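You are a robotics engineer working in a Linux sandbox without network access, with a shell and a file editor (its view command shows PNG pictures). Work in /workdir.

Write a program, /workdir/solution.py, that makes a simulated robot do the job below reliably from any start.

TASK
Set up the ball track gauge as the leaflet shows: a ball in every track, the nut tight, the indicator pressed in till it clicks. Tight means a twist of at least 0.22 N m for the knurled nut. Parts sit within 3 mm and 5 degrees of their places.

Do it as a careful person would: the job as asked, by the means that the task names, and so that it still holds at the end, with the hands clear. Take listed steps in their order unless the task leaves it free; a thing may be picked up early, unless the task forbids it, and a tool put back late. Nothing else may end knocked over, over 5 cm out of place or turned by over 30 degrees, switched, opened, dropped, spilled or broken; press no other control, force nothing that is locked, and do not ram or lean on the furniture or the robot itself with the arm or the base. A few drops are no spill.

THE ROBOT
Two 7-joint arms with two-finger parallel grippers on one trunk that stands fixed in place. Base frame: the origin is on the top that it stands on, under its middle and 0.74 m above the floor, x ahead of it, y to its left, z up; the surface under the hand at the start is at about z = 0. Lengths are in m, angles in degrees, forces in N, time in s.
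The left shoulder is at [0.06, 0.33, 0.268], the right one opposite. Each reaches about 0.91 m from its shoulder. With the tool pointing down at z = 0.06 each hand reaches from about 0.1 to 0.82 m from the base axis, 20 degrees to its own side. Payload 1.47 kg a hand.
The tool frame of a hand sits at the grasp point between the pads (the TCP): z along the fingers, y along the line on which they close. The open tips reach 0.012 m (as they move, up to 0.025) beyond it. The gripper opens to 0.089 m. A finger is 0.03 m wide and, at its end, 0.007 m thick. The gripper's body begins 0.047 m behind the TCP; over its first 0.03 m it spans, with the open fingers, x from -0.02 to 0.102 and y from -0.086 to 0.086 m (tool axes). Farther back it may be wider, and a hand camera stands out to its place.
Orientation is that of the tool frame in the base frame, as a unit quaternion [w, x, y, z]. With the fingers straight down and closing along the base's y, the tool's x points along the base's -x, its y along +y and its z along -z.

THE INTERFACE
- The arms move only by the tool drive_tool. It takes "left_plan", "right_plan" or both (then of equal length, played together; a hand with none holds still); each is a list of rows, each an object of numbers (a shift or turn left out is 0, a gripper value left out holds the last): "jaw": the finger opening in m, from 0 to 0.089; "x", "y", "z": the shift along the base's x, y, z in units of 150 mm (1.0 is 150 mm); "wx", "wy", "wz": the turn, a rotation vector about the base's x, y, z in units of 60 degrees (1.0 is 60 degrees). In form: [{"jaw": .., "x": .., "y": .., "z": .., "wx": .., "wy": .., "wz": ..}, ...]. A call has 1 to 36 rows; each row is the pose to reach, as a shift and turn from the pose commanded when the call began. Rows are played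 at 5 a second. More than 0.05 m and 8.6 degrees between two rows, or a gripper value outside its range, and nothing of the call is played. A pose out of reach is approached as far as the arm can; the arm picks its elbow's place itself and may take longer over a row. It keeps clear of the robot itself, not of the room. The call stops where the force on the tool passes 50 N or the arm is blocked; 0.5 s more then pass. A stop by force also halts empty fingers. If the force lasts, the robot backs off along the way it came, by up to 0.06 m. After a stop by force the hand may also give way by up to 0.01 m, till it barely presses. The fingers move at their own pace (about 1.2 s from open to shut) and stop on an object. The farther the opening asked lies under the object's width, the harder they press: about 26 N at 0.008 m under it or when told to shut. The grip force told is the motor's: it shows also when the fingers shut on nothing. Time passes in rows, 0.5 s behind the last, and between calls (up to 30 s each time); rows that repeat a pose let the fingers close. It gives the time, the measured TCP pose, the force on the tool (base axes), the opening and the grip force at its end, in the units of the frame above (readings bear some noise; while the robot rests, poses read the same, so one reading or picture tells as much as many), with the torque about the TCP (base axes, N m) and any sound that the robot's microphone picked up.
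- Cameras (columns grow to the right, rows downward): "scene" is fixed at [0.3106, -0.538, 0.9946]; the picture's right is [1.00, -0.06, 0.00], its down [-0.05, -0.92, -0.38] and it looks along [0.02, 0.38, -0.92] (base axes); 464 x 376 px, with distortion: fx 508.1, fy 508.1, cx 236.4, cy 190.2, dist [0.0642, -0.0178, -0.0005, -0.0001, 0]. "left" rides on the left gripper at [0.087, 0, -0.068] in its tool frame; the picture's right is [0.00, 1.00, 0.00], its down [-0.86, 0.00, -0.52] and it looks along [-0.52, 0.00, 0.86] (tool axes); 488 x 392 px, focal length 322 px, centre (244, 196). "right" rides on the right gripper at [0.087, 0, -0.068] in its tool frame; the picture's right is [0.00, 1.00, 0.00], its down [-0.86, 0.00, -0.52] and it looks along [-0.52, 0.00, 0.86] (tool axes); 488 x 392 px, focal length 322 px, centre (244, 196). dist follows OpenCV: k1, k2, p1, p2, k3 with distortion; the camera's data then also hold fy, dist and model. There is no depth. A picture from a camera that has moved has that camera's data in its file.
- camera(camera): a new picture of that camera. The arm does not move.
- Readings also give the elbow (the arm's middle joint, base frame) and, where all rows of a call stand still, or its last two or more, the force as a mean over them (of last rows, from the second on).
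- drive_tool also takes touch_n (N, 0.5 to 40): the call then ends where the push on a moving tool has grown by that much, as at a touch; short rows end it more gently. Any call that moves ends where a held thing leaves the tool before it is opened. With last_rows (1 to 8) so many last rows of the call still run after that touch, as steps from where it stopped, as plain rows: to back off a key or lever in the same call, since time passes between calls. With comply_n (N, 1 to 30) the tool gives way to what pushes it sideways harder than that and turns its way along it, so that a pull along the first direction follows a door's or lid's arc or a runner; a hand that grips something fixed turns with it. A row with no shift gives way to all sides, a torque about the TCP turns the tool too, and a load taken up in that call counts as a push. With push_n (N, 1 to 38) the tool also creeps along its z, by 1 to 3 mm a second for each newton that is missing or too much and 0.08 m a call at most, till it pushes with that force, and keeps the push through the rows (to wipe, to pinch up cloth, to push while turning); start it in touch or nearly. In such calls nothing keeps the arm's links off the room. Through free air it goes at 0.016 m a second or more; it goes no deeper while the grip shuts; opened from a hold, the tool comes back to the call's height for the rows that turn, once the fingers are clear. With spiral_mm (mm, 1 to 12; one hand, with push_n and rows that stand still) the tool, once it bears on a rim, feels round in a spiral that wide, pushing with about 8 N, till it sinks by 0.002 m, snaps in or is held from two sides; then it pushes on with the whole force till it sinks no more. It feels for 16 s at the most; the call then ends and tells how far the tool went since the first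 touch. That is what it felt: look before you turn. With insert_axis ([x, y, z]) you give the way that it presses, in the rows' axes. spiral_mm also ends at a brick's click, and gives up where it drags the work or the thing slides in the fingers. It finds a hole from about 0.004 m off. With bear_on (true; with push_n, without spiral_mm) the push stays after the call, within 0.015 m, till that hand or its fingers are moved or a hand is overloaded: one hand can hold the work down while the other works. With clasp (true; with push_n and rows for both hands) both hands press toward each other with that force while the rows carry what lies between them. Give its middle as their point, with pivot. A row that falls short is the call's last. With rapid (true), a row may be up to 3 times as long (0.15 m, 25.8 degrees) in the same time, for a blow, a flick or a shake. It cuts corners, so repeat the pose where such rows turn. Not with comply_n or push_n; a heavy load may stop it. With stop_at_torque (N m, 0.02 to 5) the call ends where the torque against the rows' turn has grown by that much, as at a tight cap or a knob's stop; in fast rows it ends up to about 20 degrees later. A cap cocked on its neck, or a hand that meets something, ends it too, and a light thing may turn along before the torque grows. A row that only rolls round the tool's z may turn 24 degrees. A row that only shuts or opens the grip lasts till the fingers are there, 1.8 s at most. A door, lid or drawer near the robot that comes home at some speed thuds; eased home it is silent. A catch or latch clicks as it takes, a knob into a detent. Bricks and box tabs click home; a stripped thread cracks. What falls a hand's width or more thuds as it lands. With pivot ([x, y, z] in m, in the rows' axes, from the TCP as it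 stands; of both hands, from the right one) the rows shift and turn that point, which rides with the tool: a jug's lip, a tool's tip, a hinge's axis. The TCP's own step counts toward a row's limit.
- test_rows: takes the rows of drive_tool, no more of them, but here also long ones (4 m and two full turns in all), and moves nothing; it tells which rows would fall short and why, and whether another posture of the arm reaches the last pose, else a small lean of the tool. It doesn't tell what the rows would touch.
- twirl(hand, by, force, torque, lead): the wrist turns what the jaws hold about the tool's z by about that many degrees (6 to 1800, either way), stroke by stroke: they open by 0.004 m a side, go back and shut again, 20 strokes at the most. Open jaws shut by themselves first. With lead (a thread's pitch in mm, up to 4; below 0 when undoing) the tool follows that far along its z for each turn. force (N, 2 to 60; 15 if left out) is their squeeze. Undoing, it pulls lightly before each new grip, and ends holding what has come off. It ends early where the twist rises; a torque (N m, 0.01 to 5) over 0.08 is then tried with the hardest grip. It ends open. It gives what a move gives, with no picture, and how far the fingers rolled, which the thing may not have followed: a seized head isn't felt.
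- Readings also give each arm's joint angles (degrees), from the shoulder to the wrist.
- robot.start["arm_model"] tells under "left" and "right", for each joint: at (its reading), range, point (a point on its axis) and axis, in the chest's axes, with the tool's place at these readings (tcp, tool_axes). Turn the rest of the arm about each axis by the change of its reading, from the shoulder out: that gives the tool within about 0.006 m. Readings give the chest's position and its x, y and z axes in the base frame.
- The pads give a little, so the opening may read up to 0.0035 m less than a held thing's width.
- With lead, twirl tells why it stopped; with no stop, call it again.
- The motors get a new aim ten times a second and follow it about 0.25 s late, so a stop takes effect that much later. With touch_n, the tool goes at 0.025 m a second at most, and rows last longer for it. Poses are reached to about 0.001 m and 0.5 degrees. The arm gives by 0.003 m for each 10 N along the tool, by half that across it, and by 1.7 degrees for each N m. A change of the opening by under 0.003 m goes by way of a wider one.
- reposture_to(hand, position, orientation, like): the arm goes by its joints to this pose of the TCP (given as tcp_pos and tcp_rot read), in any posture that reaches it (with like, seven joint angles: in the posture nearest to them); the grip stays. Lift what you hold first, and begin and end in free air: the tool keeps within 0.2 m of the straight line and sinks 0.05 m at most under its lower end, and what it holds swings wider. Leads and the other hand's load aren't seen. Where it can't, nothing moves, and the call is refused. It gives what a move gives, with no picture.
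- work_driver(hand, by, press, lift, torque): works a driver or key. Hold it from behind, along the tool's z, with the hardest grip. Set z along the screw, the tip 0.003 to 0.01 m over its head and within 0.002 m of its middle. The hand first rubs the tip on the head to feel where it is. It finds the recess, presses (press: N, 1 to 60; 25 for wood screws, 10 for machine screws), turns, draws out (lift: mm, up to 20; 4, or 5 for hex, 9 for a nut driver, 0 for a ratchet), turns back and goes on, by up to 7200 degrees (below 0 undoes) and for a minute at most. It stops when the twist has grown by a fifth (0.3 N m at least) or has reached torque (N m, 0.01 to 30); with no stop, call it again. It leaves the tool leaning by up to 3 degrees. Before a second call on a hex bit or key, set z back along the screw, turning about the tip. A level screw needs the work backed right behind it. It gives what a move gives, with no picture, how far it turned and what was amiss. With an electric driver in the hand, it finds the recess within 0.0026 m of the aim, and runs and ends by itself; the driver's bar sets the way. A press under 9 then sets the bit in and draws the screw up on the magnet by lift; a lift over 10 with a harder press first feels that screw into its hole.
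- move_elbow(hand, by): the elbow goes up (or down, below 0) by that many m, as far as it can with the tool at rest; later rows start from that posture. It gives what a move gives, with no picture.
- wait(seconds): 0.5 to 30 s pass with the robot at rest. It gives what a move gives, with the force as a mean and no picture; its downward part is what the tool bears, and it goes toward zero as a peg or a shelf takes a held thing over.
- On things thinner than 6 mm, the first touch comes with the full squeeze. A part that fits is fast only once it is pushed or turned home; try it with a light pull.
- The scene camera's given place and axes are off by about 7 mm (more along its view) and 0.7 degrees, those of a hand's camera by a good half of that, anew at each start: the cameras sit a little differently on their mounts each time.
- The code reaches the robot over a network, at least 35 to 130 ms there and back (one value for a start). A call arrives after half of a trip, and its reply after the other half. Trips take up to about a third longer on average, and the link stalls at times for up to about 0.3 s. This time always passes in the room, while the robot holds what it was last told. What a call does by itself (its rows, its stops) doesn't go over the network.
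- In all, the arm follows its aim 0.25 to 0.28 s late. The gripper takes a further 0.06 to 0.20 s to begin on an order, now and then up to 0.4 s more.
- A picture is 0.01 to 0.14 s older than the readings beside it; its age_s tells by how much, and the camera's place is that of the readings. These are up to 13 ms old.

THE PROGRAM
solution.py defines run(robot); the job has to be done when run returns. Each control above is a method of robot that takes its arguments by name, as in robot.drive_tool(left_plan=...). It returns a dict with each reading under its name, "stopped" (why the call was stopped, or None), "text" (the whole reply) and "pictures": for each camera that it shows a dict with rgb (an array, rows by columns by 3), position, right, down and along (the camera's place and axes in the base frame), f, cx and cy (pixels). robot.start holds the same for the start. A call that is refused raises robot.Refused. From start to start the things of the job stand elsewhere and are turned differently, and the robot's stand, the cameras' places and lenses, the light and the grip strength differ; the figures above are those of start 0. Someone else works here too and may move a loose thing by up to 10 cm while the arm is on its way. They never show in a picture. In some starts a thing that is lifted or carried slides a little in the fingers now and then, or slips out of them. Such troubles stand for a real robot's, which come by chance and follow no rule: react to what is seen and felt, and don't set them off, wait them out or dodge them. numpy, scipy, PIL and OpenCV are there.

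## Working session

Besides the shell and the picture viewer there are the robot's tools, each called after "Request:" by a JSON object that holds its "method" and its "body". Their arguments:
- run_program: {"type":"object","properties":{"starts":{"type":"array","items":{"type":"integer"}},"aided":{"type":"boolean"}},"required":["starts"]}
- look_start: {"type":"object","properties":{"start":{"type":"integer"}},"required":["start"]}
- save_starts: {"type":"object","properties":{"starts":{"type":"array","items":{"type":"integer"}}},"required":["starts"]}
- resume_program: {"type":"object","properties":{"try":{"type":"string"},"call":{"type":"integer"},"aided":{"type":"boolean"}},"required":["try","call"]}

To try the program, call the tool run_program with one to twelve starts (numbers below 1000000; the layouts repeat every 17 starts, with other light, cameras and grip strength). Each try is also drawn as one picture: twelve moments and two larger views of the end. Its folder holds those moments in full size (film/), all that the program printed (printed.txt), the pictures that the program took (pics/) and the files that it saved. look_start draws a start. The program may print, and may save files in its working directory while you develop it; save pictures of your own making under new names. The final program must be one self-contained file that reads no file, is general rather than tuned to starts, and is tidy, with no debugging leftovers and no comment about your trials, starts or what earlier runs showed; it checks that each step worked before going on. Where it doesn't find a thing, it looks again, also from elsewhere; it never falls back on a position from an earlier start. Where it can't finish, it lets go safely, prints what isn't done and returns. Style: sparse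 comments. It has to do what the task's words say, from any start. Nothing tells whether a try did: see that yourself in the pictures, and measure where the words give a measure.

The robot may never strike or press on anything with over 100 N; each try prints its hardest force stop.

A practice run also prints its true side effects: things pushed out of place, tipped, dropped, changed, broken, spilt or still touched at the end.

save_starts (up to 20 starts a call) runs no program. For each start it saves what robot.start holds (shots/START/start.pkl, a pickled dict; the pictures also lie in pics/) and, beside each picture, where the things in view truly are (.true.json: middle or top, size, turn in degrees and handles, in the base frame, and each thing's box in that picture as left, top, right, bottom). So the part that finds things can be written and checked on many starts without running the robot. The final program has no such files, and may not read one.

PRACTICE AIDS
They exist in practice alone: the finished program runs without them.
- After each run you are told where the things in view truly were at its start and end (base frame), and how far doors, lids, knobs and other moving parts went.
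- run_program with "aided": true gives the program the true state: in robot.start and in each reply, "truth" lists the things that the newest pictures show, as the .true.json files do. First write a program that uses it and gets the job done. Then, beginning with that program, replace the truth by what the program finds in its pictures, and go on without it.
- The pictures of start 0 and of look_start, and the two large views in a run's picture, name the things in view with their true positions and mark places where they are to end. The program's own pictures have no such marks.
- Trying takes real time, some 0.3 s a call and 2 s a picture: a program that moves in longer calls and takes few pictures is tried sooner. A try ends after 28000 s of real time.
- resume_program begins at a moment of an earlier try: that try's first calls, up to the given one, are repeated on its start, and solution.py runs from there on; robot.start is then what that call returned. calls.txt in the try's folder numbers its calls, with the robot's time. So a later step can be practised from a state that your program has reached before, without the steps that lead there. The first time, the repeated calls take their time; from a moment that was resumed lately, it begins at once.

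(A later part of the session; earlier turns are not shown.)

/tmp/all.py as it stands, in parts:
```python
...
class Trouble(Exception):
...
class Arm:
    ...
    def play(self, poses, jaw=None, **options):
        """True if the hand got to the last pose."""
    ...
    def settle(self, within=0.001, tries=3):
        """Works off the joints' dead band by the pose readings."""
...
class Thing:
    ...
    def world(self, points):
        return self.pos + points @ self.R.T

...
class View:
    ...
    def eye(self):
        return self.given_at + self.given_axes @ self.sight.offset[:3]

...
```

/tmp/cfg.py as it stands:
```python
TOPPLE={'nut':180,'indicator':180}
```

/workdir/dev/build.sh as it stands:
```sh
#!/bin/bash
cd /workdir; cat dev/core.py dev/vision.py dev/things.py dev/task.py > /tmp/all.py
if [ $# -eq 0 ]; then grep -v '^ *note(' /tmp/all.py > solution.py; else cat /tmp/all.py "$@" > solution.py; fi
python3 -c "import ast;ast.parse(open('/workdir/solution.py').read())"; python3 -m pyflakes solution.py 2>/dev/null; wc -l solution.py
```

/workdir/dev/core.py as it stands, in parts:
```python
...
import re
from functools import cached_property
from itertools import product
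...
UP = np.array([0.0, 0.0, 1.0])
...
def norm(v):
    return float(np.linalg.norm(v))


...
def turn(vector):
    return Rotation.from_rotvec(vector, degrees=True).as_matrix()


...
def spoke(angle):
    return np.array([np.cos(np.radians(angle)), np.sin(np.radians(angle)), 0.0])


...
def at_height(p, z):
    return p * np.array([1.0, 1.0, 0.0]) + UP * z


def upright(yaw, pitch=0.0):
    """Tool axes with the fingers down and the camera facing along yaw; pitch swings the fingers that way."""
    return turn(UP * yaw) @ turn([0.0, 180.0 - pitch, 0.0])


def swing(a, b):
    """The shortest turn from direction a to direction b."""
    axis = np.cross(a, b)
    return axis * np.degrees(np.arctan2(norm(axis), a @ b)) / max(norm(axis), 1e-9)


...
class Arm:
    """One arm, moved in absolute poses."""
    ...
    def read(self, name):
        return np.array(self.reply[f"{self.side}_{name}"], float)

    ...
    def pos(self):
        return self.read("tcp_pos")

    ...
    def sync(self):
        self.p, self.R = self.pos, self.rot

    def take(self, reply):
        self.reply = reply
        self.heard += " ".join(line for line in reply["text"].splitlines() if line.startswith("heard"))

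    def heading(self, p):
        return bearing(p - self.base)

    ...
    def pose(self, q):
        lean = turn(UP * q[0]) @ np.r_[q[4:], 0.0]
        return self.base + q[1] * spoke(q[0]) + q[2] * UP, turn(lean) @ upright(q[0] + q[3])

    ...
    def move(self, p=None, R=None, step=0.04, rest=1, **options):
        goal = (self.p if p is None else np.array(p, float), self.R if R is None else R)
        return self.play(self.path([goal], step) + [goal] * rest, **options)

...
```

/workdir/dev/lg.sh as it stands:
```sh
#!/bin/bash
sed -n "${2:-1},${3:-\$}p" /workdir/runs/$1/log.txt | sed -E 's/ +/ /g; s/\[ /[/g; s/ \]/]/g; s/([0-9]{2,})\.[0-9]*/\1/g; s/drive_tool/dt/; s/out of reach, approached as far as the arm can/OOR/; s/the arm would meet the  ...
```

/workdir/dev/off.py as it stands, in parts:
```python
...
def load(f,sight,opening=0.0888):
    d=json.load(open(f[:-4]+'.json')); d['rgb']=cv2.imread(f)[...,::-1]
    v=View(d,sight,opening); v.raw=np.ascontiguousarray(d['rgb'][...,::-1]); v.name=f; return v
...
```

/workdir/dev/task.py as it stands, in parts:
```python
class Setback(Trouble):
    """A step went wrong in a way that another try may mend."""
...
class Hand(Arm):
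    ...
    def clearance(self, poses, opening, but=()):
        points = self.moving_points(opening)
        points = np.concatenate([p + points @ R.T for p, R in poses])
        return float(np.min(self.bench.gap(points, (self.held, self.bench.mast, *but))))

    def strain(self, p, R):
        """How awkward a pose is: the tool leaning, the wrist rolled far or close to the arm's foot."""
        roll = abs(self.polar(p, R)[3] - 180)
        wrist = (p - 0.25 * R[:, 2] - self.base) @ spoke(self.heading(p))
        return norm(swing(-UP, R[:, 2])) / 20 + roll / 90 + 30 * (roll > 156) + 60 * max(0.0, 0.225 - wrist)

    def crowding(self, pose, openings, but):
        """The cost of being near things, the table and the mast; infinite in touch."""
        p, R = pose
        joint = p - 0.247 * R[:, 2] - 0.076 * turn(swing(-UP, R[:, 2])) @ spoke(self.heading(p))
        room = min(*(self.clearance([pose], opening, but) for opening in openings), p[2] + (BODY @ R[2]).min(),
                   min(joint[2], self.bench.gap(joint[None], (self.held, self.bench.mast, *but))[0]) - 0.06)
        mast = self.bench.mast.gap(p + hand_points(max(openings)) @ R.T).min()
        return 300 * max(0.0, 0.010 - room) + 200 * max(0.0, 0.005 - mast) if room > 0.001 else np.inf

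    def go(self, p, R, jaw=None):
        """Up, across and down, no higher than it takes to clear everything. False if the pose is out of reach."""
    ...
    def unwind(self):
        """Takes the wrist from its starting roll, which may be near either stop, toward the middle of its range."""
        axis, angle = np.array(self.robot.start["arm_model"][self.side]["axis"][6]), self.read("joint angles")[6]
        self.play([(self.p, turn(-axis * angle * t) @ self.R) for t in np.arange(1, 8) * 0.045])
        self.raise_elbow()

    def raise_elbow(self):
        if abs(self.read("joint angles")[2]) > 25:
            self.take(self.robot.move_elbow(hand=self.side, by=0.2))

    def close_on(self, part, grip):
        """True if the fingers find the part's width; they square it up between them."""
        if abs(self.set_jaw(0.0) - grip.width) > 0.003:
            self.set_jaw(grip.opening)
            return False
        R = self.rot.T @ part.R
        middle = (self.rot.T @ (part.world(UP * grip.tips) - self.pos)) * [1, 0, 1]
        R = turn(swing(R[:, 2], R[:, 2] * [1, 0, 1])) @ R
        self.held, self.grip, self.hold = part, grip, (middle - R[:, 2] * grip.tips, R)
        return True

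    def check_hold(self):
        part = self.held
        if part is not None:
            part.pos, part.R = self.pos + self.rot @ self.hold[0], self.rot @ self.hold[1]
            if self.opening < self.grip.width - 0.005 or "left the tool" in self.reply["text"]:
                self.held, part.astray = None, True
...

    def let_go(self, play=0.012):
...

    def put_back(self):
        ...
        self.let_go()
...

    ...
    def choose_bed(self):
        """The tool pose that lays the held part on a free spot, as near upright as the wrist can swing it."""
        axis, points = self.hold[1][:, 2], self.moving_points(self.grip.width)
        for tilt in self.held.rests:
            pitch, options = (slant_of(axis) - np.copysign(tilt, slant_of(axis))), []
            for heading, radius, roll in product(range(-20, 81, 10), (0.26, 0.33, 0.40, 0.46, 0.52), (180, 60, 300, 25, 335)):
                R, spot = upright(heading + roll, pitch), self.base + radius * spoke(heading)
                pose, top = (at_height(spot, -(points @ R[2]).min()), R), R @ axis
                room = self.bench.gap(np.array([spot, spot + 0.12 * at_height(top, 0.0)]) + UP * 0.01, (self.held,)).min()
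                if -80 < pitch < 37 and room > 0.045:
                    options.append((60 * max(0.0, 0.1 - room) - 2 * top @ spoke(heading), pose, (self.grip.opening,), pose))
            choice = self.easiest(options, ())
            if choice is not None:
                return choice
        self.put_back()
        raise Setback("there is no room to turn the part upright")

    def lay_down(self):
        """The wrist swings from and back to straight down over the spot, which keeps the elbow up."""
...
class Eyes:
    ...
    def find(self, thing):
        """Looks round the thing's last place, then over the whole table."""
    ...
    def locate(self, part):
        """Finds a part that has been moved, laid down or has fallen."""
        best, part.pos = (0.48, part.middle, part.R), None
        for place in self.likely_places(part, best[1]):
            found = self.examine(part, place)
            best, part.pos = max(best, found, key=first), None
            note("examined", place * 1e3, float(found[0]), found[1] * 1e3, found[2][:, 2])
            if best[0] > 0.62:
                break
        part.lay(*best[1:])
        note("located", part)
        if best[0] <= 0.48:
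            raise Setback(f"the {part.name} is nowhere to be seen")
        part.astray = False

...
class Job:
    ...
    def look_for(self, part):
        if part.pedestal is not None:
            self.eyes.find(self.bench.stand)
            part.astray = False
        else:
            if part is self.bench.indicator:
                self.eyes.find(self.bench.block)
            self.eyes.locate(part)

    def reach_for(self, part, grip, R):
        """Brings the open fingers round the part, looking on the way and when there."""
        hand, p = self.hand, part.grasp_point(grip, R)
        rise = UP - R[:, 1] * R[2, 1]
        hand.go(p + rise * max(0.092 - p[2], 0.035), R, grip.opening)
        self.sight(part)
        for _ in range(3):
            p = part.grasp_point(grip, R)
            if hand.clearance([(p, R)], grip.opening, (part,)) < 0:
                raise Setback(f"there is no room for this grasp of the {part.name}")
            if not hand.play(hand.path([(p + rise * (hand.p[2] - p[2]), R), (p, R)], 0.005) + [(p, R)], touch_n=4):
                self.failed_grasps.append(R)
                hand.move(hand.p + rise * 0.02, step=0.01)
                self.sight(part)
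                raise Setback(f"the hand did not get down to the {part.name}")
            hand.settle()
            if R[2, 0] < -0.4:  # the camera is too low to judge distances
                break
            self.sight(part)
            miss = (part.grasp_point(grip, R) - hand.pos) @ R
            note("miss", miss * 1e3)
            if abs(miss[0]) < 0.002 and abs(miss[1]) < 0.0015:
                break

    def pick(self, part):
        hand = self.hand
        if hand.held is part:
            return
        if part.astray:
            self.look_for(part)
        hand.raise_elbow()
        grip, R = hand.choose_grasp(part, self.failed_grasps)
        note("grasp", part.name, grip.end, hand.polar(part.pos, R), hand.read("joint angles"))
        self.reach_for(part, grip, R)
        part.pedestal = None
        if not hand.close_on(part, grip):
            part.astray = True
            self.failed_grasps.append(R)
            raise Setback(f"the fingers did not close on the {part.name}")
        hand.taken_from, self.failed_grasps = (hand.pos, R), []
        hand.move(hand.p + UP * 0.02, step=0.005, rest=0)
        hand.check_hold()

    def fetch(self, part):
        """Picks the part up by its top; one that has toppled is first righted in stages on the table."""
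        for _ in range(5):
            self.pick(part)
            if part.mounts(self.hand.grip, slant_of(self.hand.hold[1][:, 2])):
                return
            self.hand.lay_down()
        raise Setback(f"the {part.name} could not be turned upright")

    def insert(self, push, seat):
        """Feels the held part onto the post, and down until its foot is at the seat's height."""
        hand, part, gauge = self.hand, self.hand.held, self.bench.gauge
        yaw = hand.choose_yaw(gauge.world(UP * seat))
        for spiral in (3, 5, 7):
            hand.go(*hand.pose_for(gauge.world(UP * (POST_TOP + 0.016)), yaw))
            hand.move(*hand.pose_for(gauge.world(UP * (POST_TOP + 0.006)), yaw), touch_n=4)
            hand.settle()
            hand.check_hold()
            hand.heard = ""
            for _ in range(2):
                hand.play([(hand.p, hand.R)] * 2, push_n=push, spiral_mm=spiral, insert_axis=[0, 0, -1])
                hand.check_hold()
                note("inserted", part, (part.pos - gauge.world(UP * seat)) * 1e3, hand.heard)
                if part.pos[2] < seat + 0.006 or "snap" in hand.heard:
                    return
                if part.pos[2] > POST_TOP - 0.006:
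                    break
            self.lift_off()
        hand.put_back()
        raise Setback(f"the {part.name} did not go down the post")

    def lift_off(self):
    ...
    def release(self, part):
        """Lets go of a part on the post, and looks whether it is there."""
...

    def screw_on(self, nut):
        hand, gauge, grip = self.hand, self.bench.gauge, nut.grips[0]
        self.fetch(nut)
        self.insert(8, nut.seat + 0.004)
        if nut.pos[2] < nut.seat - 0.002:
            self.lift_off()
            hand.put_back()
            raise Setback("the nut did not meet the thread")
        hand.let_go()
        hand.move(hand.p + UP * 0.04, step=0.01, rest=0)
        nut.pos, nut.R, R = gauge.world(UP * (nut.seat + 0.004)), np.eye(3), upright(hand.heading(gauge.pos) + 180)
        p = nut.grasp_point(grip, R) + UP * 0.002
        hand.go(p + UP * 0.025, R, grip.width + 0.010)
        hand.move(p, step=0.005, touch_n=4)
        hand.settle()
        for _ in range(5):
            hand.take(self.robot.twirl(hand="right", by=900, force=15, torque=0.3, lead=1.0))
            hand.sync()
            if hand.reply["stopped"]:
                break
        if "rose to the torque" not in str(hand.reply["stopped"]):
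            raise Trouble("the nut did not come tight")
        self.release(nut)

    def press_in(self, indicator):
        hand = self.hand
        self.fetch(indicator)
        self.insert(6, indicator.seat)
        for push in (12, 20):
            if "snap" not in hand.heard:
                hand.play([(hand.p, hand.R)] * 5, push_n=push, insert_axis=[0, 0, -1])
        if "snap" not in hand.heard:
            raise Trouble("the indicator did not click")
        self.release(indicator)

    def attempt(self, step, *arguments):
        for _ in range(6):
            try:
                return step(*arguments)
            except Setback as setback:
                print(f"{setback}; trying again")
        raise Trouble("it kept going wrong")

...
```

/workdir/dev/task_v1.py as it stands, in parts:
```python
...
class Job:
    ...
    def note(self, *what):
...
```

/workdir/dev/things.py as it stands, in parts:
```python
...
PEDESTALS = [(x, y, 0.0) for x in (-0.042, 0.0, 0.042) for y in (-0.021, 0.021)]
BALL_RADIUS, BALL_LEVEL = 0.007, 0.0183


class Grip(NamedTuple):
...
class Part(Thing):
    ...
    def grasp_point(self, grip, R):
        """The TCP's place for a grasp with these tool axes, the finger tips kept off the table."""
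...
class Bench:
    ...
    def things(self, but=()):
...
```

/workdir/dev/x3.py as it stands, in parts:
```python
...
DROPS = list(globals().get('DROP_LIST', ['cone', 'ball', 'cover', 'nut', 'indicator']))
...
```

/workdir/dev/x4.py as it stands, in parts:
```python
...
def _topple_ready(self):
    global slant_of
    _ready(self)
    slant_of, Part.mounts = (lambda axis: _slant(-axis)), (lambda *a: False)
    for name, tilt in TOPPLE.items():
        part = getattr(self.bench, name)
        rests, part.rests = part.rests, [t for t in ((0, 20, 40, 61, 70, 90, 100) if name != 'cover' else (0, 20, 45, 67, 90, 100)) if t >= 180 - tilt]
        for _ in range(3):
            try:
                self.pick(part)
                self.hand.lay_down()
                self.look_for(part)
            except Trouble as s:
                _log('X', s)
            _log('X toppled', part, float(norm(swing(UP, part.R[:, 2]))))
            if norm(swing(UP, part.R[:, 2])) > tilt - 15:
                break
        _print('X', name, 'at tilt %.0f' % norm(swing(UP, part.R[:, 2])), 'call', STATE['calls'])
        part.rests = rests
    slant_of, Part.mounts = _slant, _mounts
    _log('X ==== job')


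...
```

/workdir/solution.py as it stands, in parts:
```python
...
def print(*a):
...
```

```bash
cd /workdir; dev/lg.sh 026_start39 | grep -v "confirm\|spot\|miss\|twirl" | cut -c1-190
```

```text
 55 c18 v6 gauge gauge [270 -187 0.] 0.90 [0.58 -0.44 -5.37 0. 0.09 0.09]
 55 c19 v6 grasp nut 1 [81 0.43 0. 165 9.06 33] [20 -53 13 166 14 55 -11]
 78 c26 v7 bed [-20 0.4 0.02 335 31 68] -145
 95 c29 v7 dt touch_n=2 STOP 2 (): the force on the tool changed by as much as was asked; the commanded pose now lies on the row's line, as far along as the tool got right [435 -466 32] F [0
 95 c29 v7 laid nut [411 -443 35] err[294 -539 25] [0.66 -0.67 -0.34] True [-36 67 10 64 10 121 -161]
 115 c39 v10 examined [416 -448 14] 0.93 [401 -416 7.61] [-0. -0. 1.]
 115 c39 v10 located nut [401 -416 -0.2] err[0.1 0.1 -0.4]
 115 c39 v10 X toppled nut [401 -416 -0.2] err[0.1 0.1 -0.4] 0.29
 115 c40 v10 grasp nut 1 [-14 0.35 -0. 183 -2.18 34] [-32 -9.7 19 140 4.3 48 -68]
 133 c42 v11 X the nut is not where it was
 133 c42 v11 X toppled nut [401 -416 -0.2] err[-50 -34 -0.4] 0.29
 144 c48 v14 examined [401 -416 7.61] -0.08 [431 -395 18] [0.91 0.26 -0.32]
 174 c58 v19 clues 5.08 [451 -379 14] 4.07 [451 -384 14] 0.21 [257 -173 50] 0.18 [222 -251 24] 0.18 [119 -360 14] 0.18 [133 -336 14]
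 190 c65 v22 examined [451 -379 14] 0.91 [452 -382 7.48] [-0.01 0. 1.]
 190 c65 v22 located nut [452 -382 -0.3] err[0.5 -0.5 -0.5]
 200 c66 v22 move_elbow by=0.2 OOR: row 1 right [469 -345 151] F [0.0, 0.0, -0.7] w 0.0845
 200 c67 v22 grasp nut 1 [-7.63 0.4 -0. 178 0.8 34] [-52 -8.7 49 136 9. 49 -71]
 214 c75 v23 test_rows would fall short: row 16, 17, 18, 19, 20, 21, 22, 23, 24 (row 16: the arm is stretched; short by 0.03 m and 1
 214 c76 v23 bed [-20 0.4 0.02 335 31 67] -144
 223 c77 v23 dt STOP 17 (): the held thing left the tool; right [448 -423 116] F [-0.2, -0.4, -0.1] w 0.0
 223 c77 v23 X the nut slipped out of the fingers
 223 c77 v23 X toppled nut [444 -410 85] err[-7.5 -33 83] 33
 224 c78 v23 move_elbow by=0.2 OOR: row 1 right [449 -422 116] F [0.4, 0.5, -0.3] w 0.0
 224 c79 v23 grasp indicator 1 [8.83 0.26 0.01 180 0. 45] [-40 10 28 122 -4.8 66 -68]
 237 c86 v24 test_rows would fall short: row 16, 17, 18, 19, 20, 21, 22 (row 16: the arm is stretched; short by 0.005 m and 2.0 degr
 237 c87 v24 test_rows would fall short: row 19, 20, 21, 22, 23 (row 19: SELF; short by 0.001 m and 1
 237 c88 v24 test_rows would fall short: row 17, 18, 19, 20, 21, 22, 23 (row 17: the arm is stretched; short by 0.014 m and 4.0 degr
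 237 c89 v24 test_rows would fall short: row 19, 20, 21, 22, 23, 24, 25, 26, 27 (row 19: the arm is stretched; short by 0.023 m and 
 237 c90 v24 test_rows would fall short: row 20, 21, 22 (row 20: joint 7 at its end; short by 0.001 m and 19 degrees; another post
 237 c91 v24 test_rows would fall short: row 20, 21, 22 (row 20: joint 7 at its end; short by 0.004 m and 42 degrees; another post
 237 c92 v24 bed [-20 0.46 0.02 300 64 37] -135
 255 c95 v24 dt touch_n=2 STOP 3 (): the force on the tool changed by as much as was asked; the commanded pose now lies on the row's line, as far along as the tool got right [492 -487 30] F 
 255 c95 v24 laid indicator [485 -444 43] err[172 -168 4.4] [0.15 -0.86 -0.48] True [-56 65 23 75 23 101 -142]
 276 c106 v28 examined [487 -459 14] 0.77 [480 -433 13] [-0.27 -0.62 0.73]
 276 c106 v28 located indicator [485 -423 1.2] err[0.5 -0.2 0.3]
 276 c106 v28 X toppled indicator [485 -423 1.2] err[0.5 -0.2 0.3] 42
 297 c107 v28 move_elbow by=0.2 OOR: row 1 right [510 -428 151] F [0.2, -0.2, 0.1] w 0.0843
 297 c108 v28 grasp indicator 1 [-12 0.44 0. 250 -30 22] [-74 8.1 63 125 -9.4 50 -58]
 314 c115 v29 test_rows would fall short: row 16, 17, 18, 19, 20, 21 (row 16: the arm is stretched; short by 0.01 m and 2.0 degrees; 
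 314 c116 v29 bed [80 0.46 0.02 335 26 56] -102
 328 c118 v29 dt heard: thud | STOP 12 (): the held thing left the tool; right [139 122 172] F [0.6, -0.1, 1.2] w 0.0
 328 c118 v29 X the indicator slipped out of the fingers
 328 c118 v29 X toppled indicator [121 96 152] err[-349 542 142] 78
 350 c127 v33 examined [130 109 14] 0.13 [157 135 14] [0.53 -0.01 0.85]
 388 c137 v38 clues 4.88 [192 123 14] 4.73 [182 124 14] 4.36 [192 123 14] 2.90 [423 -410 104] 2.78 [439 -381 14] 0.69 [317 -319 16]
 399 c143 v41 examined [192 123 14] 0.69 [189 135 16] [0.03 0.04 -1.]
 399 c143 v41 located indicator [188 135 33] err[0.2 -0.3 -0.5]
 417 c144 v41 move_elbow by=0.2 OOR: row 1 right [163 147 153] F [-0.7, -0.2, -0.1] w 0.0855
 417 c145 v41 grasp indicator -1 [74 0.48 0.03 178 -0.85 -2.86] [-74 -9.4 151 119 5.8 51 -70]
 430 c154 v43 bed [-20 0.46 0.03 180 -0. -0.26] -0.26
 445 c158 v43 dt touch_n=2 STOP 5 (): the force on the tool changed by as much as was asked; the commanded pose now lies on the row's line, as far along as the tool got right [492 -487 27] F
 445 c158 v43 laid indicator [491 -487 33] err[302 -623 -0.3] [-0. -0. -1.] True [-73 30 52 128 -40 38 28]
 464 c169 v47 examined [491 -487 14] 0.65 [490 -487 15] [0.05 -0.04 -1.]
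 464 c169 v47 located indicator [489 -486 32] err[-0.3 -0.6 -1.1]
 464 c169 v47 X toppled indicator [489 -486 32] err[-0.3 -0.6 -1.1] 176
 464 c169 v47 X ==== job
 481 c170 v47 move_elbow by=0.2 OOR: row 1 right [516 -457 153] F [0.6, -0.1, 0.1] w 0.0849
 481 c171 v47 grasp cone 1 [67 0.27 0. 180 -0. 0.] [-148 -8.7 131 122 8.7 51 -72]
 512 c182 v49 dt push_n=10,spiral_mm=3 went: [-0.0004, -0.001, -0.0005] | STOP 2 (): it sank and bears again, or is held from two sides; right [270 -187 74] F [-1.1, 1.4, -2.4] w 0.0206
 512 c182 v49 inserted cone [269 -187 17] err[104 -106 16] [-1.22 -0.39 -0.6] 
 516 c186 v50 on post cone [269 -187 17] err[-0.2 -0.9 -1.6] 0.73 [-0.57 -0.64 -0.34]
 518 c187 v50 move_elbow by=0.2 OOR: row 1 right [272 -183 157] F [-0.7, -0.5, -1.0] w 0.0843
 518 c188 v50 grasp cover 1 [54 0.52 0. 180 -0. 0.] [-141 45 175 167 -4.3 53 3.8]
 543 c199 v52 dt push_n=10,spiral_mm=3 went: [-0.0016, 0.001, -0.0006] | STOP 2 (): it sank and bears again, or is held from two sides; right [269 -185 78] F [1.1, -1.3, 0.8] w 0.0325
 543 c199 v52 inserted cover [269 -186 46] err[-91 -281 46] [-0.82 1.28 -0.6] 
 547 c203 v53 on post cover [269 -186 48] err[0.8 -0.2 0.3] 0.83 [-0.59 1.07 0.47]
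 559 c209 v56 examined [444 -415 14] 0.89 [457 -400 7.77] [-0. 0. 1.]
 559 c209 v56 located nut [457 -400 -0.] err[0.7 -0.5 -0.2]
 571 c210 v56 move_elbow by=0.2 OOR: row 1 right [464 -383 152] F [0.2, -0.4, -0.7] w 0.0851
 571 c211 v56 grasp nut 1 [-10 0.4 -0. 180 -0.03 -0.1] [-143 8. 136 136 -7. 49 -59]
 595 c223 v58 dt push_n=8,spiral_mm=3 went: [0.0004, 0.0004, -0.0009] | STOP 2 (): it sank and bears again, or is held from two sides; right [271 -186 101] F [0.5, -0.1, 1.1] w 0.0324
 595 c223 v58 inserted nut [271 -186 72] err[-185 213 72] [1.02 1.03 -0.53] 
 734 c233 v59 on post nut [271 -186 68] err[1. 0.3 -0.3] 0.76 [0.66 0.53 -0.09]
 735 c234 v59 move_elbow by=0.2 OOR: row 1 right [274 -185 180] F [0.2, 1.0, 0.1] w 0.0847
 735 c235 v59 grasp indicator -1 [-20 0.46 0.03 173 2.6 31] [-126 49 160 163 -17 60 14]
 749 c242 v60 bed [70 0.46 0.03 180 0. -54] -144
 768 c246 v60 dt touch_n=2 STOP 4 (): the force on the tool changed by as much as was asked; the commanded pose now lies on the row's line, as far along as the tool got right [216 102 30] F 
 768 c246 v60 laid indicator [215 100 22] err[-269 602 5.3] [0.34 0.94 -0.] True [-80 -44 150 155 -5.9 -70 22]
 788 c257 v64 examined [221 115 14] 0.74 [218 113 19] [0.32 0.95 0.06]
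 788 c257 v64 located indicator [212 97 18] err[0.1 0. -0.8]
 805 c258 v64 move_elbow by=0.2 OOR: row 1 right [192 139 152] F [-0.8, 1.0, 0.4] w 0.0847
 805 c259 v64 grasp indicator 1 [70 0.45 0.02 181 -0.68 31] [-77 -9.7 150 119 6.3 52 -70]
 819 c267 v65 bed [-10 0.4 0.04 180 0. -12] -55
 832 c271 v65 dt touch_n=2 STOP 5 (): the force on the tool changed by as much as was asked; the commanded pose now lies on the row's line, as far along as the tool got right [453 -399 39] F
 832 c271 v65 laid indicator [433 -396 0.1] err[226 -511 -7.8] [0.67 -0.12 0.73] True [-77 12 60 151 -40 13 29]
 850 c282 v69 examined [444 -398 12] 0.82 [444 -398 13] [0.68 -0.12 0.73]
 850 c282 v69 located indicator [433 -396 1.2] err[0.8 -0.6 0.2]
 864 c283 v69 move_elbow by=0.2 OOR: row 1 right [463 -365 150] F [0.5, -0.1, 0.1] w 0.0846
 864 c284 v69 grasp indicator 1 [-10 0.38 0. 180 -0.1 29] [-135 9.8 131 137 -9.9 49 -57]
 886 c296 v70 dt push_n=6,spiral_mm=3 went: [0.0, 0.0, -0.0007] | heard: snap | STOP 2 (): it sank and bears again, or is held from two sides; right [268 -186 119] F [0.2, -0.7, 1.4] w 0.040
 886 c296 v70 inserted indicator [270 -187 76] err[-173 210 79] [0.45 -0.32 -0.4] heard: snap
 892 c300 v71 on post indicator [270 -187 76] err[0.6 -0. -0.1] 0.81 [0.24 0.24 -0.1]
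 892 c300 v71 PRINT The gauge is set up.
```

```bash
cd /workdir; cat dev/core.py > solution.py; cat >> solution.py <<'E'


def run(robot):
    np.set_printoptions(precision=3, suppress=True)
    a = Arm(robot, "right")
    print(a.read("joint angles"))
    for r, z in ((0.40, 0.22), (0.30, 0.25)):
        a.move(at_height(a.p, z)); a.move(a.base + r * spoke(50) + z * UP, upright(230))
        q = a.read("joint angles"); print(q, a.reply["clock"])
        like = [q[0] + q[2], q[1] * np.cos(np.radians(q[2])), 0, q[3], 0, q[5], q[6]]
        try:
            a.take(robot.reposture_to(hand="right", position=a.reply["right_tcp_pos"], orientation=a.reply["right_tcp_rot"], like=[float(x) for x in like]))
            print(np.array(like), a.read("joint angles"), a.pos - a.p, a.reply["clock"], a.reply["stopped"])
        except robot.Refused as e:
            print(e)
        a.sync()
E
sed -n 168,172p runs/026_start39/calls.txt | cut -c1-200
```

```text
168 464.4 s drive_tool
169 464.5 s camera
170 481.7 s move_elbow
171 482.5 s test_rows
172 488.9 s drive_tool
```

Request:
{"method": "resume_program", "body": {"try": "026_start39", "call": 170}}

```text
start 39: the program ran to its end; ended at 491 s after 6 calls; force stops 0; side effects: none; picture: runs/027_start39/film.png
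truly, at the start (base frame, m): gauge cone middle [0.165, -0.081, 0.023], turned -148.0 degrees; steel ball middle [0.166, -0.406, 0.025], turned -147.0 degrees; steel ball middle [0.189, -0.442, 0.025], turned -147.0 degrees; steel ball middle [0.212, -0.477, 0.025], turned -147.0 degrees; steel ball middle [0.201, -0.383, 0.025], turned -147.0 degrees; steel ball middle [0.224, -0.419, 0.025], turned -147.0 degrees; steel ball middle [0.247, -0.454, 0.025], turned -147.0 degrees; ball cover middle [0.361, 0.096, 0.011], turned -167.0 degrees; knurled nut middle [0.123, 0.091, 0.008], turned -149.0 degrees; round indicator middle [0.315, -0.291, 0.031], turned -100.0 degrees; leaflet middle [0.544, -0.08, 0.133], turned -86.0 degrees; indicator stand middle [0.315, -0.291, 0.013], turned -100.0 degrees; ball stand middle [0.206, -0.43, 0.01], turned -57.0 degrees
truly, at the end (base frame, m): gauge cone middle [0.165, -0.081, 0.023], turned -148.0 degrees; steel ball middle [0.166, -0.406, 0.025], turned -147.0 degrees; steel ball middle [0.212, -0.477, 0.025], turned -147.0 degrees; steel ball middle [0.201, -0.383, 0.025], turned -147.0 degrees; steel ball middle [0.247, -0.454, 0.025], turned -147.0 degrees; ball cover middle [0.361, 0.096, 0.011], turned -167.0 degrees; knurled nut middle [0.4, -0.35, 0.008], turned 72.0 degrees; round indicator middle [0.498, -0.416, 0.013], turned -85.0 degrees; indicator stand middle [0.315, -0.291, 0.013], turned -100.0 degrees; leaflet middle [0.544, -0.08, 0.133], turned -86.0 degrees; ball stand middle [0.206, -0.43, 0.01], turned -57.0 degrees
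[-148.5   -8.1  131.7  124.     8.    50.2  -72.7]
[-101.2   14.7  152.9  132.2   -7.3   61.1    6.1] 484.3
[ 51.7   -13.086   0.    132.2     0.     61.1     6.1  ] [ 49.6 -13.1   0.2 132.5   0.5  60.4  -0.1] [-0.001 -0.002 -0.002] 488.1 None
[ 49.  -35.1   1.  144.6   0.4  70.3  -0.6] 490.5
[ 50.    -35.095   0.    144.6     0.     70.3    -0.6  ] [ 50.7 -35.   -0.5 144.5  -0.4  70.3   0.3] [0. 0. 0.] 491.3 None
```

```bash
cd /workdir; python3 - <<'E'
import pickle,glob,numpy as np
for f in sorted(glob.glob('runs/02[2456]*/joints.pkl')):
    J=pickle.load(open(f,'rb')); q=np.array([j[3] for j in J[6:]])
    print(f.split('/')[1],q.min(0).round(),q.max(0).round(),'elbow calls',[j[0] for j in J if j[1]=='move_elbow'])
E
```

```text
022_start34 [-17. -48. -21. 125. -23.  26. -77.] [ 72.  25.  46. 165.  25.  88.  68.] elbow calls [158]
022_start35 [-16. -48. -10. 136. -24.  26. -72.] [ 61.  18.  50. 177.  28.  86. 160.] elbow calls []
022_start36 [ 138.  -98.   -9.  127.  -50.  157. -176.] [ 138.  -98.   -9.  127.  -50.  157. -176.] elbow calls []
022_start37 [-20. -50. -11. 136. -22.  26. -70.] [ 80.  18.  48. 177.  40.  86. 160.] elbow calls []
022_start39 [-29. -58. -23. 115. -19.  29. -75.] [ 49.  28.  47. 179.  39.  87. 152.] elbow calls [36, 138]
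022_start44 [-14. -47. -18. 138. -16.  26. -71.] [ 66.  14.  46. 174.  26.  87.  68.] elbow calls [167]
024_start34 [-16. -66.  -9. 125. -16.  24. -73.] [ 78.  22.  60. 179.  32.  86. 160.] elbow calls [5]
024_start36 [-29. -70. -28. 137. -22.  23. -90.] [ 52.  12.  58. 177.  46.  86. 152.] elbow calls [5, 18, 40]
024_start44 [-17. -45. -10. 128. -17.  26. -73.] [ 41.  16.  77. 174.  46.  86. 159.] elbow calls []
025_start38 [ -18. -114. -124.  138.  -17.   16. -172.] [ 89.  39.  76. 178. 126. 148.  60.] elbow calls [101, 137, 174]
025_start40 [-50. -96. -37.  98. -27.  22. -81.] [ 82.  30.  68. 180.  40.  95. 153.] elbow calls [47, 67, 172, 277]
026_start34 [ -37.  -77.  -34.   21.  -26.  -72. -138.] [ 63.  83.  57. 169.  74. 138. 160.] elbow calls [5, 143, 211]
026_start39 [-164.  -81.    5.   64.  -58.  -71. -161.] [ 51.  80. 175. 170.  39. 125. 100.] elbow calls [66, 78, 107, 144, 170, 187, 210, 234, 258, 283]
```

```bash
cd /workdir; python3 - <<'E'
s=open('dev/task.py').read()
def rep(a,b):
    global s
    assert s.count(a)==1,a
    s=s.replace(a,b)
rep('''        self.raise_elbow()

    def raise_elbow(self):
        if abs(self.read("joint angles")[2]) > 25:
            self.take(self.robot.move_elbow(hand=self.side, by=0.2))
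''','''        if abs(self.read("joint angles")[2]) > 25:
            self.take(self.robot.move_elbow(hand=self.side, by=0.2))

    def straighten(self):
        """Joints 1 and 3 can wind up against each other; with the upper arm plumb they turn back and the tool hardly moves."""
        if abs(self.read("joint angles")[2]) > 40:
            poses = [(self.base + 0.45 * spoke(heading) + 0.2 * UP, upright(heading + 180)) for heading in range(-20, 71, 15)]
            self.go(*max(poses, key=lambda pose: self.clearance([pose], 0.089)))
            q = self.read("joint angles")
            like = [(q[0] + q[2] + 180) % 360 - 180, q[1] * spoke(q[2])[0], 0.0, q[3], 0.0, abs(q[5]), 0.0]
            with suppress(self.robot.Refused):
                self.take(self.robot.reposture_to(hand=self.side, position=self.pos.tolist(),
                                                  orientation=self.read("tcp_rot").tolist(), like=[float(a) for a in like]))
            note("straightened", q, self.read("joint angles"))
            self.sync()
''')
rep("        hand.raise_elbow()\n","        hand.straighten()\n")
rep('''        joint = p - 0.247 * R[:, 2] - 0.076 * turn(swing(-UP, R[:, 2])) @ spoke(self.heading(p))
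''','''        joint = self.wrist(p, R)
''')
rep('''    def strain(self, p, R):
        """How awkward a pose is: the tool leaning, the wrist rolled far or close to the arm's foot."""
''','''    def wrist(self, p, R):
        """About where the wrist joint is at a tool pose."""
        return p - 0.247 * R[:, 2] - 0.076 * turn(swing(-UP, R[:, 2])) @ spoke(self.heading(p))

    def strain(self, p, R):
        """How awkward a pose is: the tool leaning, the wrist rolled far or close to the arm's foot."""
''')
rep("(0.26, 0.33, 0.40, 0.46, 0.52)","(0.22, 0.28, 0.34, 0.40, 0.46)")
rep("if -80 < pitch < 37 and room > 0.045:","if -80 < pitch < 37 and room > 0.045 and norm((self.wrist(*pose) - self.base)[:2]) < 0.53:")
open('dev/task.py','w').write(s)
s=open('dev/core.py').read()
rep("from functools import","from contextlib import suppress\nfrom functools import")
open('dev/core.py','w').write(s)
E
echo "TOPPLE={'cone':119,'cover':180}" > /tmp/cfg.py; dev/build.sh dev/debug.py /tmp/cfg.py dev/x4.py
```

```text
1337 solution.py
```

Request:
{"method": "run_program", "body": {"starts": [35,37], "aided": true}}

```text
start 35: the program ran to its end; ended at 647 s after 199 calls; force stops 0; side effects: none; picture: runs/028_start35/film.png
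truly, at the start (base frame, m): gauge cone middle [0.116, -0.079, 0.023], turned -133.0 degrees; steel ball middle [0.316, -0.343, 0.025], turned -152.0 degrees; steel ball middle [0.336, -0.38, 0.025], turned -152.0 degrees; steel ball middle [0.356, -0.417, 0.025], turned -152.0 degrees; steel ball middle [0.353, -0.323, 0.025], turned -152.0 degrees; steel ball middle [0.373, -0.36, 0.025], turned -152.0 degrees; steel ball middle [0.393, -0.397, 0.025], turned -152.0 degrees; ball cover middle [0.126, 0.086, 0.011], turned -142.0 degrees; round indicator middle [0.487, -0.278, 0.031], turned -52.0 degrees; leaflet middle [0.551, 0.015, 0.133], turned -38.0 degrees; ball stand middle [0.355, -0.37, 0.01], turned -62.0 degrees; indicator stand middle [0.487, -0.278, 0.013], turned -52.0 degrees
truly, at the end (base frame, m): gauge cone middle [0.323, -0.154, 0.041], turned -130.0 degrees; steel ball middle [0.316, -0.343, 0.025], turned -152.0 degrees; steel ball middle [0.336, -0.38, 0.025], turned -152.0 degrees; steel ball middle [0.356, -0.417, 0.025], turned -152.0 degrees; steel ball middle [0.353, -0.323, 0.025], turned -152.0 degrees; steel ball middle [0.373, -0.36, 0.025], turned -152.0 degrees; steel ball middle [0.393, -0.397, 0.025], turned -152.0 degrees; ball cover middle [0.324, -0.154, 0.058], turned 140.0 degrees; knurled nut middle [0.323, -0.153, 0.077], turned -70.0 degrees; round indicator middle [0.323, -0.153, 0.093], turned -26.0 degrees; ball stand middle [0.355, -0.37, 0.01], turned -62.0 degrees; indicator stand middle [0.487, -0.277, 0.013], turned -52.0 degrees
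X cone at tilt 119 call 69
X cover at tilt 180 call 90
The gauge is set up.
cpu 149 clock 646.7 calls 199 views 39

start 37: the program ran to its end; ended at 812 s after 235 calls; force stops 0; side effects: none; picture: runs/028_start37/film.png
truly, at the start (base frame, m): gauge cone middle [0.174, -0.175, 0.023], turned -151.0 degrees; steel ball middle [0.294, -0.396, 0.025], turned -96.0 degrees; steel ball middle [0.336, -0.4, 0.025], turned -96.0 degrees; steel ball middle [0.378, -0.404, 0.025], turned -96.0 degrees; steel ball middle [0.299, -0.354, 0.025], turned -96.0 degrees; steel ball middle [0.34, -0.358, 0.025], turned -96.0 degrees; steel ball middle [0.382, -0.362, 0.025], turned -96.0 degrees; ball cover middle [0.173, 0.087, 0.011], turned -137.0 degrees; round indicator middle [0.423, -0.249, 0.031], turned -57.0 degrees; leaflet middle [0.55, 0.023, 0.133], turned -49.0 degrees; indicator stand middle [0.423, -0.249, 0.013], turned -57.0 degrees; ball stand middle [0.338, -0.379, 0.01], turned -6.0 degrees
truly, at the end (base frame, m): gauge cone middle [0.323, -0.154, 0.041], turned -108.0 degrees; steel ball middle [0.294, -0.396, 0.025], turned -96.0 degrees; steel ball middle [0.336, -0.4, 0.025], turned -96.0 degrees; steel ball middle [0.378, -0.404, 0.025], turned -96.0 degrees; steel ball middle [0.299, -0.354, 0.025], turned -96.0 degrees; steel ball middle [0.34, -0.358, 0.025], turned -96.0 degrees; steel ball middle [0.382, -0.362, 0.025], turned -96.0 degrees; ball cover middle [0.322, -0.154, 0.058], turned 144.0 degrees; knurled nut middle [0.323, -0.153, 0.077], turned -22.0 degrees; round indicator middle [0.323, -0.153, 0.093], turned -36.0 degrees; ball stand middle [0.338, -0.379, 0.01], turned -6.0 degrees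; indicator stand middle [0.423, -0.249, 0.013], turned -57.0 degrees
X cone at tilt 119 call 53
X cover at tilt 180 call 109
The gauge is set up.
cpu 232 clock 812.0 calls 235 views 60
```

```bash
cd /workdir; for r in 028_start35 028_start37; do echo == $r; dev/lg.sh $r | grep -v "confirm\|spot\|miss\|twirl\|dt touch_n=2\|dt push\|on post\|located" | cut -c1-170; done
```

```text
== 028_start35
 54 c18 v6 gauge gauge [323 -152 0.] 0.90 [-2.05 -0.82 -0.81 0.08 0.16 0.09]
 54 c19 v6 grasp cone 1 [77 0.26 0. 180 0. 45] [30 -34 3.4 157 3.1 44 -2.3]
 77 c26 v7 bed [60 0.22 0.02 25 -31 67] -135
 92 c30 v7 laid cone [165 -195 57] err[50 -97 23] [0.08 0.87 -0.48] True [80 38 -6.8 119 -8.7 95 172]
 107 c39 v10 examined [166 -176 14] 0.86 [167 -185 22] [0. -0. 1.]
 107 c39 v10 X toppled cone [167 -185 1.2] err[0.2 0.7 -0.1] 0.04
 137 c41 v10 straightened [79 -57 -76 119 -55 84 40] [-16 -1.6 -4. 123 -0.3 58 -0.4]
 137 c42 v10 grasp cone 1 [53 0.18 0. 191 -8.83 44] [-16 -1.6 -4. 123 -0.3 58 -0.4]
 150 c49 v11 bed [60 0.22 0.02 25 -31 67] -135
 154 c50 v11 dt STOP 7 (): the held thing left the tool; right [171 -173 129] F [0.1, 0.9, -0.7] w 0.0
 154 c50 v11 X the cone slipped out of the fingers
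 154 c50 v11 X toppled cone [175 -184 69] err[5.1 2.2 67] 9.94
 164 c56 v14 examined [172 -183 14] 0.86 [178 -195 22] [0. -0. 1.]
 164 c57 v14 grasp cone 1 [48 0.18 0. 202 -17 41] [56 -57 6.8 171 6.3 65 -65]
 193 c64 v15 bed [60 0.22 0.02 25 -31 67] -134
 212 c69 v15 X the cone slipped out of the fingers
 212 c69 v15 X toppled cone [165 -196 60] err[-10 18 26] 119
 212 c70 v15 grasp cover 1 [81 0.42 0. 165 9.06 33] [28 -57 33 169 31 66 129]
 228 c78 v16 bed [70 0.28 0.02 25 -32 70] -145
 242 c81 v16 laid cover [158 -103 43] err[31 -179 28] [-0.08 0.92 -0.39] True [92 49 -11 102 -8.1 105 167]
 258 c90 v19 examined [157 -93 14] 0.70 [145 -82 10] [-0.01 -0. -1.]
 258 c90 v19 X toppled cover [145 -82 20] err[0.3 1.1 -0.9] 179
 258 c90 v19 X ==== job
 286 c96 v22 examined [167 -177 14] 0.87 [154 -195 23] [-0. 0. 1.]
 315 c98 v22 straightened [78 -52 -78 120 -51 79 38] [-19 -1.8 -0.9 124 0.4 57 0.]
 315 c99 v22 grasp cone 1 [54 0.17 0. 181 -0.71 13] [-19 -1.8 -0.9 124 0.4 57 0.]
 345 c111 v24 inserted cone [323 -153 19] err[169 42 17] [-0.1 -0.59 1.14] 
 349 c116 v25 grasp cover -1 [70 0.26 0.02 179 0.72 35] [13 -29 21 156 14 47 -10]
 363 c123 v26 test_rows would fall short: row 14, 15, 16, 17, 18, 19, 20, 21, 22, 23, 24, 25, 26, 27, 28, 29 (row 14: the arm would m
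 363 c124 v26 bed [70 0.28 0.03 25 -32 70] -145
 381 c127 v26 laid cover [157 -80 36] err[13 -6. 29] [0.08 -0.92 0.39] True [106 53 -27 102 -0.5 104 157]
 396 c136 v29 examined [158 -90 14] 0.80 [160 -61 9.8] [0.01 0.01 1.]
 425 c138 v29 straightened [78 -54 -77 119 -53 82 39] [-18 -1.6 -1.6 123 -0.1 58 -0.5]
 425 c139 v29 grasp cover 1 [69 0.29 -0. 177 0.15 0.49] [-18 -1.6 -1.6 123 -0.1 58 -0.5]
 454 c152 v31 inserted cover [324 -153 46] err[164 -91 45] [0.73 -1.36 -1.2] 
 459 c157 v32 grasp nut 1 [85 0.16 0. 180 0. 14] [14 -30 20 156 13 48 -10]
 482 c170 v34 inserted nut [323 -153 76] err[251 16 75] [0. -0.54 3.13] 
 618 c181 v35 grasp indicator 1 [7.13 0.43 0.01 180 -0. 0.] [20 -31 12 154 8.7 51 -7.4]
 638 c193 v37 inserted indicator [323 -152 75] err[-163 125 61] [0.13 -0. -0.7] heard: snap
 642 c197 v38 PRINT The gauge is set up.
== 028_start37
 54 c18 v6 gauge gauge [323 -152 0.] 0.88 [-0.31 -1.4 0.62 -0.34 0.19 0.12]
 54 c19 v6 grasp cone 1 [53 0.19 0. 180 0. 45] [37 -34 -3. 157 -2.8 44 2.1]
 75 c26 v7 bed [70 0.22 0.02 25 -31 66] -134
 88 c29 v7 laid cone [140 -177 54] err[-35 16 20] [-0.08 0.86 -0.5] True [84 39 -1.6 118 -10 96 174]
 104 c38 v10 examined [138 -158 14] 0.79 [140 -171 23] [-0.01 0. 1.]
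 104 c38 v10 X toppled cone [140 -171 1.3] err[0.2 0.8 0.] 0.37
 133 c40 v10 straightened [80 -60 -75 118 -57 87 42] [-16 -1.8 -3.1 123 0.3 58 -0.1]
 133 c41 v10 grasp cone 1 [63 0.18 0. 174 3.6 44] [-16 -1.8 -3.1 123 0.3 58 -0.1]
 148 c49 v11 bed [70 0.22 0.02 25 -31 67] -135
 162 c51 v11 dt STOP 18 (): the held thing left the tool; right [137 -122 34] F [0.0, 0.4, 0.0] w 0.0
 166 c53 v11 X the cone slipped out of the fingers
 166 c53 v11 X toppled cone [142 -181 54] err[0.5 9.8 21] 119
 166 c54 v11 grasp cover 1 [74 0.43 0. 180 0. 35] [84 -50 -16 170 -14 60 166]
 182 c62 v12 test_rows would fall short: row 7, 8, 9, 10, 11, 12, 13, 14, 15, 16, 17, 18, 19, 20, 21, 22, 23, 24, 25, 26, 27, 28, 29
 182 c63 v12 bed [70 0.28 0.02 25 -32 70] -144
 197 c66 v12 laid cover [160 -103 42] err[-13 -180 27] [-0.08 0.92 -0.39] True [96 50 -16 102 -6.1 104 164]
 212 c75 v15 examined [159 -93 14] 0.62 [145 -80 10] [-0.01 0. -1.]
 245 c85 v20 clues 4.06 [139 -87 14] 3.24 [156 -84 14] 1.26 [173 -163 63] 1.14 [127 -145 62] 1.12 [164 -166 77] 1.10 [146 -143 64]
 257 c91 v23 examined [139 -87 14] 0.61 [146 -80 10] [-0.01 0. -1.]
 288 c97 v26 examined [173 -163 63] -0.03 [139 -171 13] [-0.01 -0.01 1.]
 319 c103 v29 examined [127 -145 62] 0.02 [142 -172 12] [-0.01 0.02 1.]
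 350 c109 v32 examined [146 -143 64] 0.00 [141 -171 14] [-0.05 0. 1.]
 350 c109 v32 X toppled cover [146 -80 20] err[-0. 0.8 -0.8] 179
 350 c109 v32 X ==== job
 382 c115 v35 examined [140 -162 14] 0.80 [141 -169 22] [-0.01 0. 1.]
 382 c116 v35 grasp cone 1 [63 0.18 0. 178 -0.04 13] [108 -66 -33 170 -31 74 -32]
 431 c128 v37 inserted cone [323 -153 19] err[182 17 17] [-0.44 -0.93 0.99] 
 442 c134 v38 straightened [67 -17 -82 122 -19 61 15] [-12 -1.7 -7.3 123 -0.4 58 0.]
 442 c135 v38 grasp cover -1 [71 0.26 0.02 180 -0.23 35] [-12 -1.7 -7.3 123 -0.4 58 0.]
 458 c143 v39 test_rows would fall short: row 14, 15, 16, 17, 18, 19, 20, 21, 22, 23, 24, 25, 26, 27, 28, 29 (row 14: the arm would m
 458 c144 v39 bed [70 0.22 0.03 25 -32 70] -144
 475 c147 v39 laid cover [136 -136 36] err[-8.9 -65 29] [0.08 -0.92 0.39] True [93 42 -10 116 -7.4 98 170]
 491 c156 v42 examined [137 -146 14] 0.12 [147 -116 25] [0.25 -0.92 -0.29]
 529 c166 v47 clues 4.42 [149 -98 14] 3.54 [131 -100 14] 2.96 [154 -113 14] 0.10 [119 -352 14] 0.06 [166 -78 13] 0.06 [343 -131 51]
 541 c172 v50 examined [149 -98 14] 0.69 [142 -106 10] [-0.01 -0.01 1.]
 569 c174 v50 straightened [73 -32 -82 121 -35 68 27] [-15 -1.7 -4.6 123 -0.5 58 0.5]
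 569 c175 v50 grasp cover 1 [69 0.24 0. 174 -0.28 -0.38] [-15 -1.7 -4.6 123 -0.5 58 0.5]
 608 c187 v52 inserted cover [323 -152 47] err[180 -44 46] [-0.45 -0.68 -0.48] 
 612 c192 v53 test_rows would fall short: row 19, 20, 21, 22, 23, 24, 25, 26 (row 19: SELF; short by 0
 612 c193 v53 grasp nut 1 [102 0.22 0. 120 0. 0.] [16 -30 18 156 12 48 -10]
 639 c206 v55 inserted nut [323 -152 72] err[313 -40 72] [0.41 -0.38 -0.1] 
 786 c218 v56 grasp indicator 1 [12 0.37 0.01 180 -0. 0.] [20 -30 13 154 8.8 51 -7.1]
 803 c229 v58 inserted indicator [323 -153 75] err[-99 96 61] [0.07 -0.74 -0.6] heard: snap
 807 c233 v59 PRINT The gauge is set up.
```

```bash
cd /workdir; python3 - <<'E'
s=open('dev/task.py').read()
def rep(a,b):
    global s
    assert s.count(a)==1,a
    s=s.replace(a,b)
rep('''            self.put_back()
            raise Setback("the part can't be brought to the post in this grasp")''','''            self.lay_down()
            raise Setback("the part can't be brought to the post in this grasp")''')
rep('''        hand.put_back()
        raise Setback(f"the {part.name} did not go down the post")
''','''        hand.lay_down()
        raise Setback(f"the {part.name} did not go down the post")
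''')
rep("            if best[0] > 0.62:","            if best[0] > 0.58:")
rep('''            if part is self.bench.indicator:
                self.eyes.find(self.bench.block)
''','''            if norm((part.pos - self.bench.block.pos)[:2]) < 0.005:
                with suppress(Trouble):
                    self.eyes.find(self.bench.block)
''')
a=s.index("    def screw_on(self"); b=s.index("    def attempt(self")
s=s[:a]+'''    def screw_on(self, nut):
        hand, thread = self.hand, nut.seat + 0.004
        self.fetch(nut)
        self.insert(8, thread)
        if nut.pos[2] < thread - 0.0035:
            self.lift_off()
            hand.lay_down()
            raise Setback("the nut did not meet the thread")
        hand.let_go()
        nut.pos, nut.R = self.bench.gauge.world(UP * thread), np.eye(3)
        self.tighten(nut)
        self.release(nut)

    def tighten(self, nut):
        hand, R = self.hand, upright(self.hand.heading(nut.pos) + 180)
        p = nut.grasp_point(hand.grip, R) + UP * 0.002
        for _ in range(2):
            hand.move(hand.p + UP * 0.04, step=0.01, rest=0)
            hand.go(p + UP * 0.025, R, hand.grip.width + 0.010)
            hand.move(p, step=0.005, touch_n=4)
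            hand.settle()
            for _ in range(3):
                hand.take(self.robot.twirl(hand="right", by=900, force=15, torque=NUT_TORQUE, lead=1.0))
                hand.sync()
                if "rose to the torque" in str(hand.reply["stopped"]):
                    return
                if hand.reply["stopped"]:
                    break
        raise Trouble("the nut did not come tight")

    def press_in(self, indicator):
        hand = self.hand
        self.fetch(indicator)
        self.insert(6, indicator.seat)
        for push in (12, 20):
            if "snap" not in hand.heard:
                hand.play([(hand.p, hand.R)] * 5, push_n=push, insert_axis=[0, 0, -1])
                hand.check_hold()
        if "snap" not in hand.heard:
            self.lift_off()
            hand.lay_down()
            raise Setback("the indicator did not click")
        self.release(indicator)

'''+s[b:]
open('dev/task.py','w').write(s)
s=open('dev/things.py').read()
rep("BALL_RADIUS, BALL_LEVEL = 0.007, 0.0183\n","BALL_RADIUS, BALL_LEVEL = 0.007, 0.0183\nNUT_TORQUE = 0.3\n")
open('dev/things.py','w').write(s)
s=open('dev/x4.py').read()
rep("        for _ in range(3):\n","        grips, part.grips = part.grips, part.grips[name == 'cone':]\n        for _ in range(3):\n")
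rep("        part.rests = rests\n","        part.rests, part.grips = rests, grips\n")
open('dev/x4.py','w').write(s)
E
cat > /tmp/cfg.py <<'E'
TOPPLE={'cone':119}
DROP_LIST=['cover','nut','indicator']
DROP_T=(0.3,1.0)
E
cat > /tmp/late.py <<'E'
_r2 = Job.get_ready
def _r3(self):
    keep = DROPS[:]; DROPS.clear(); _r2(self); DROPS.extend(keep)
Job.get_ready = _r3
E
dev/build.sh dev/debug.py /tmp/cfg.py dev/x3.py dev/x4.py /tmp/late.py
```

```text
1383 solution.py
```

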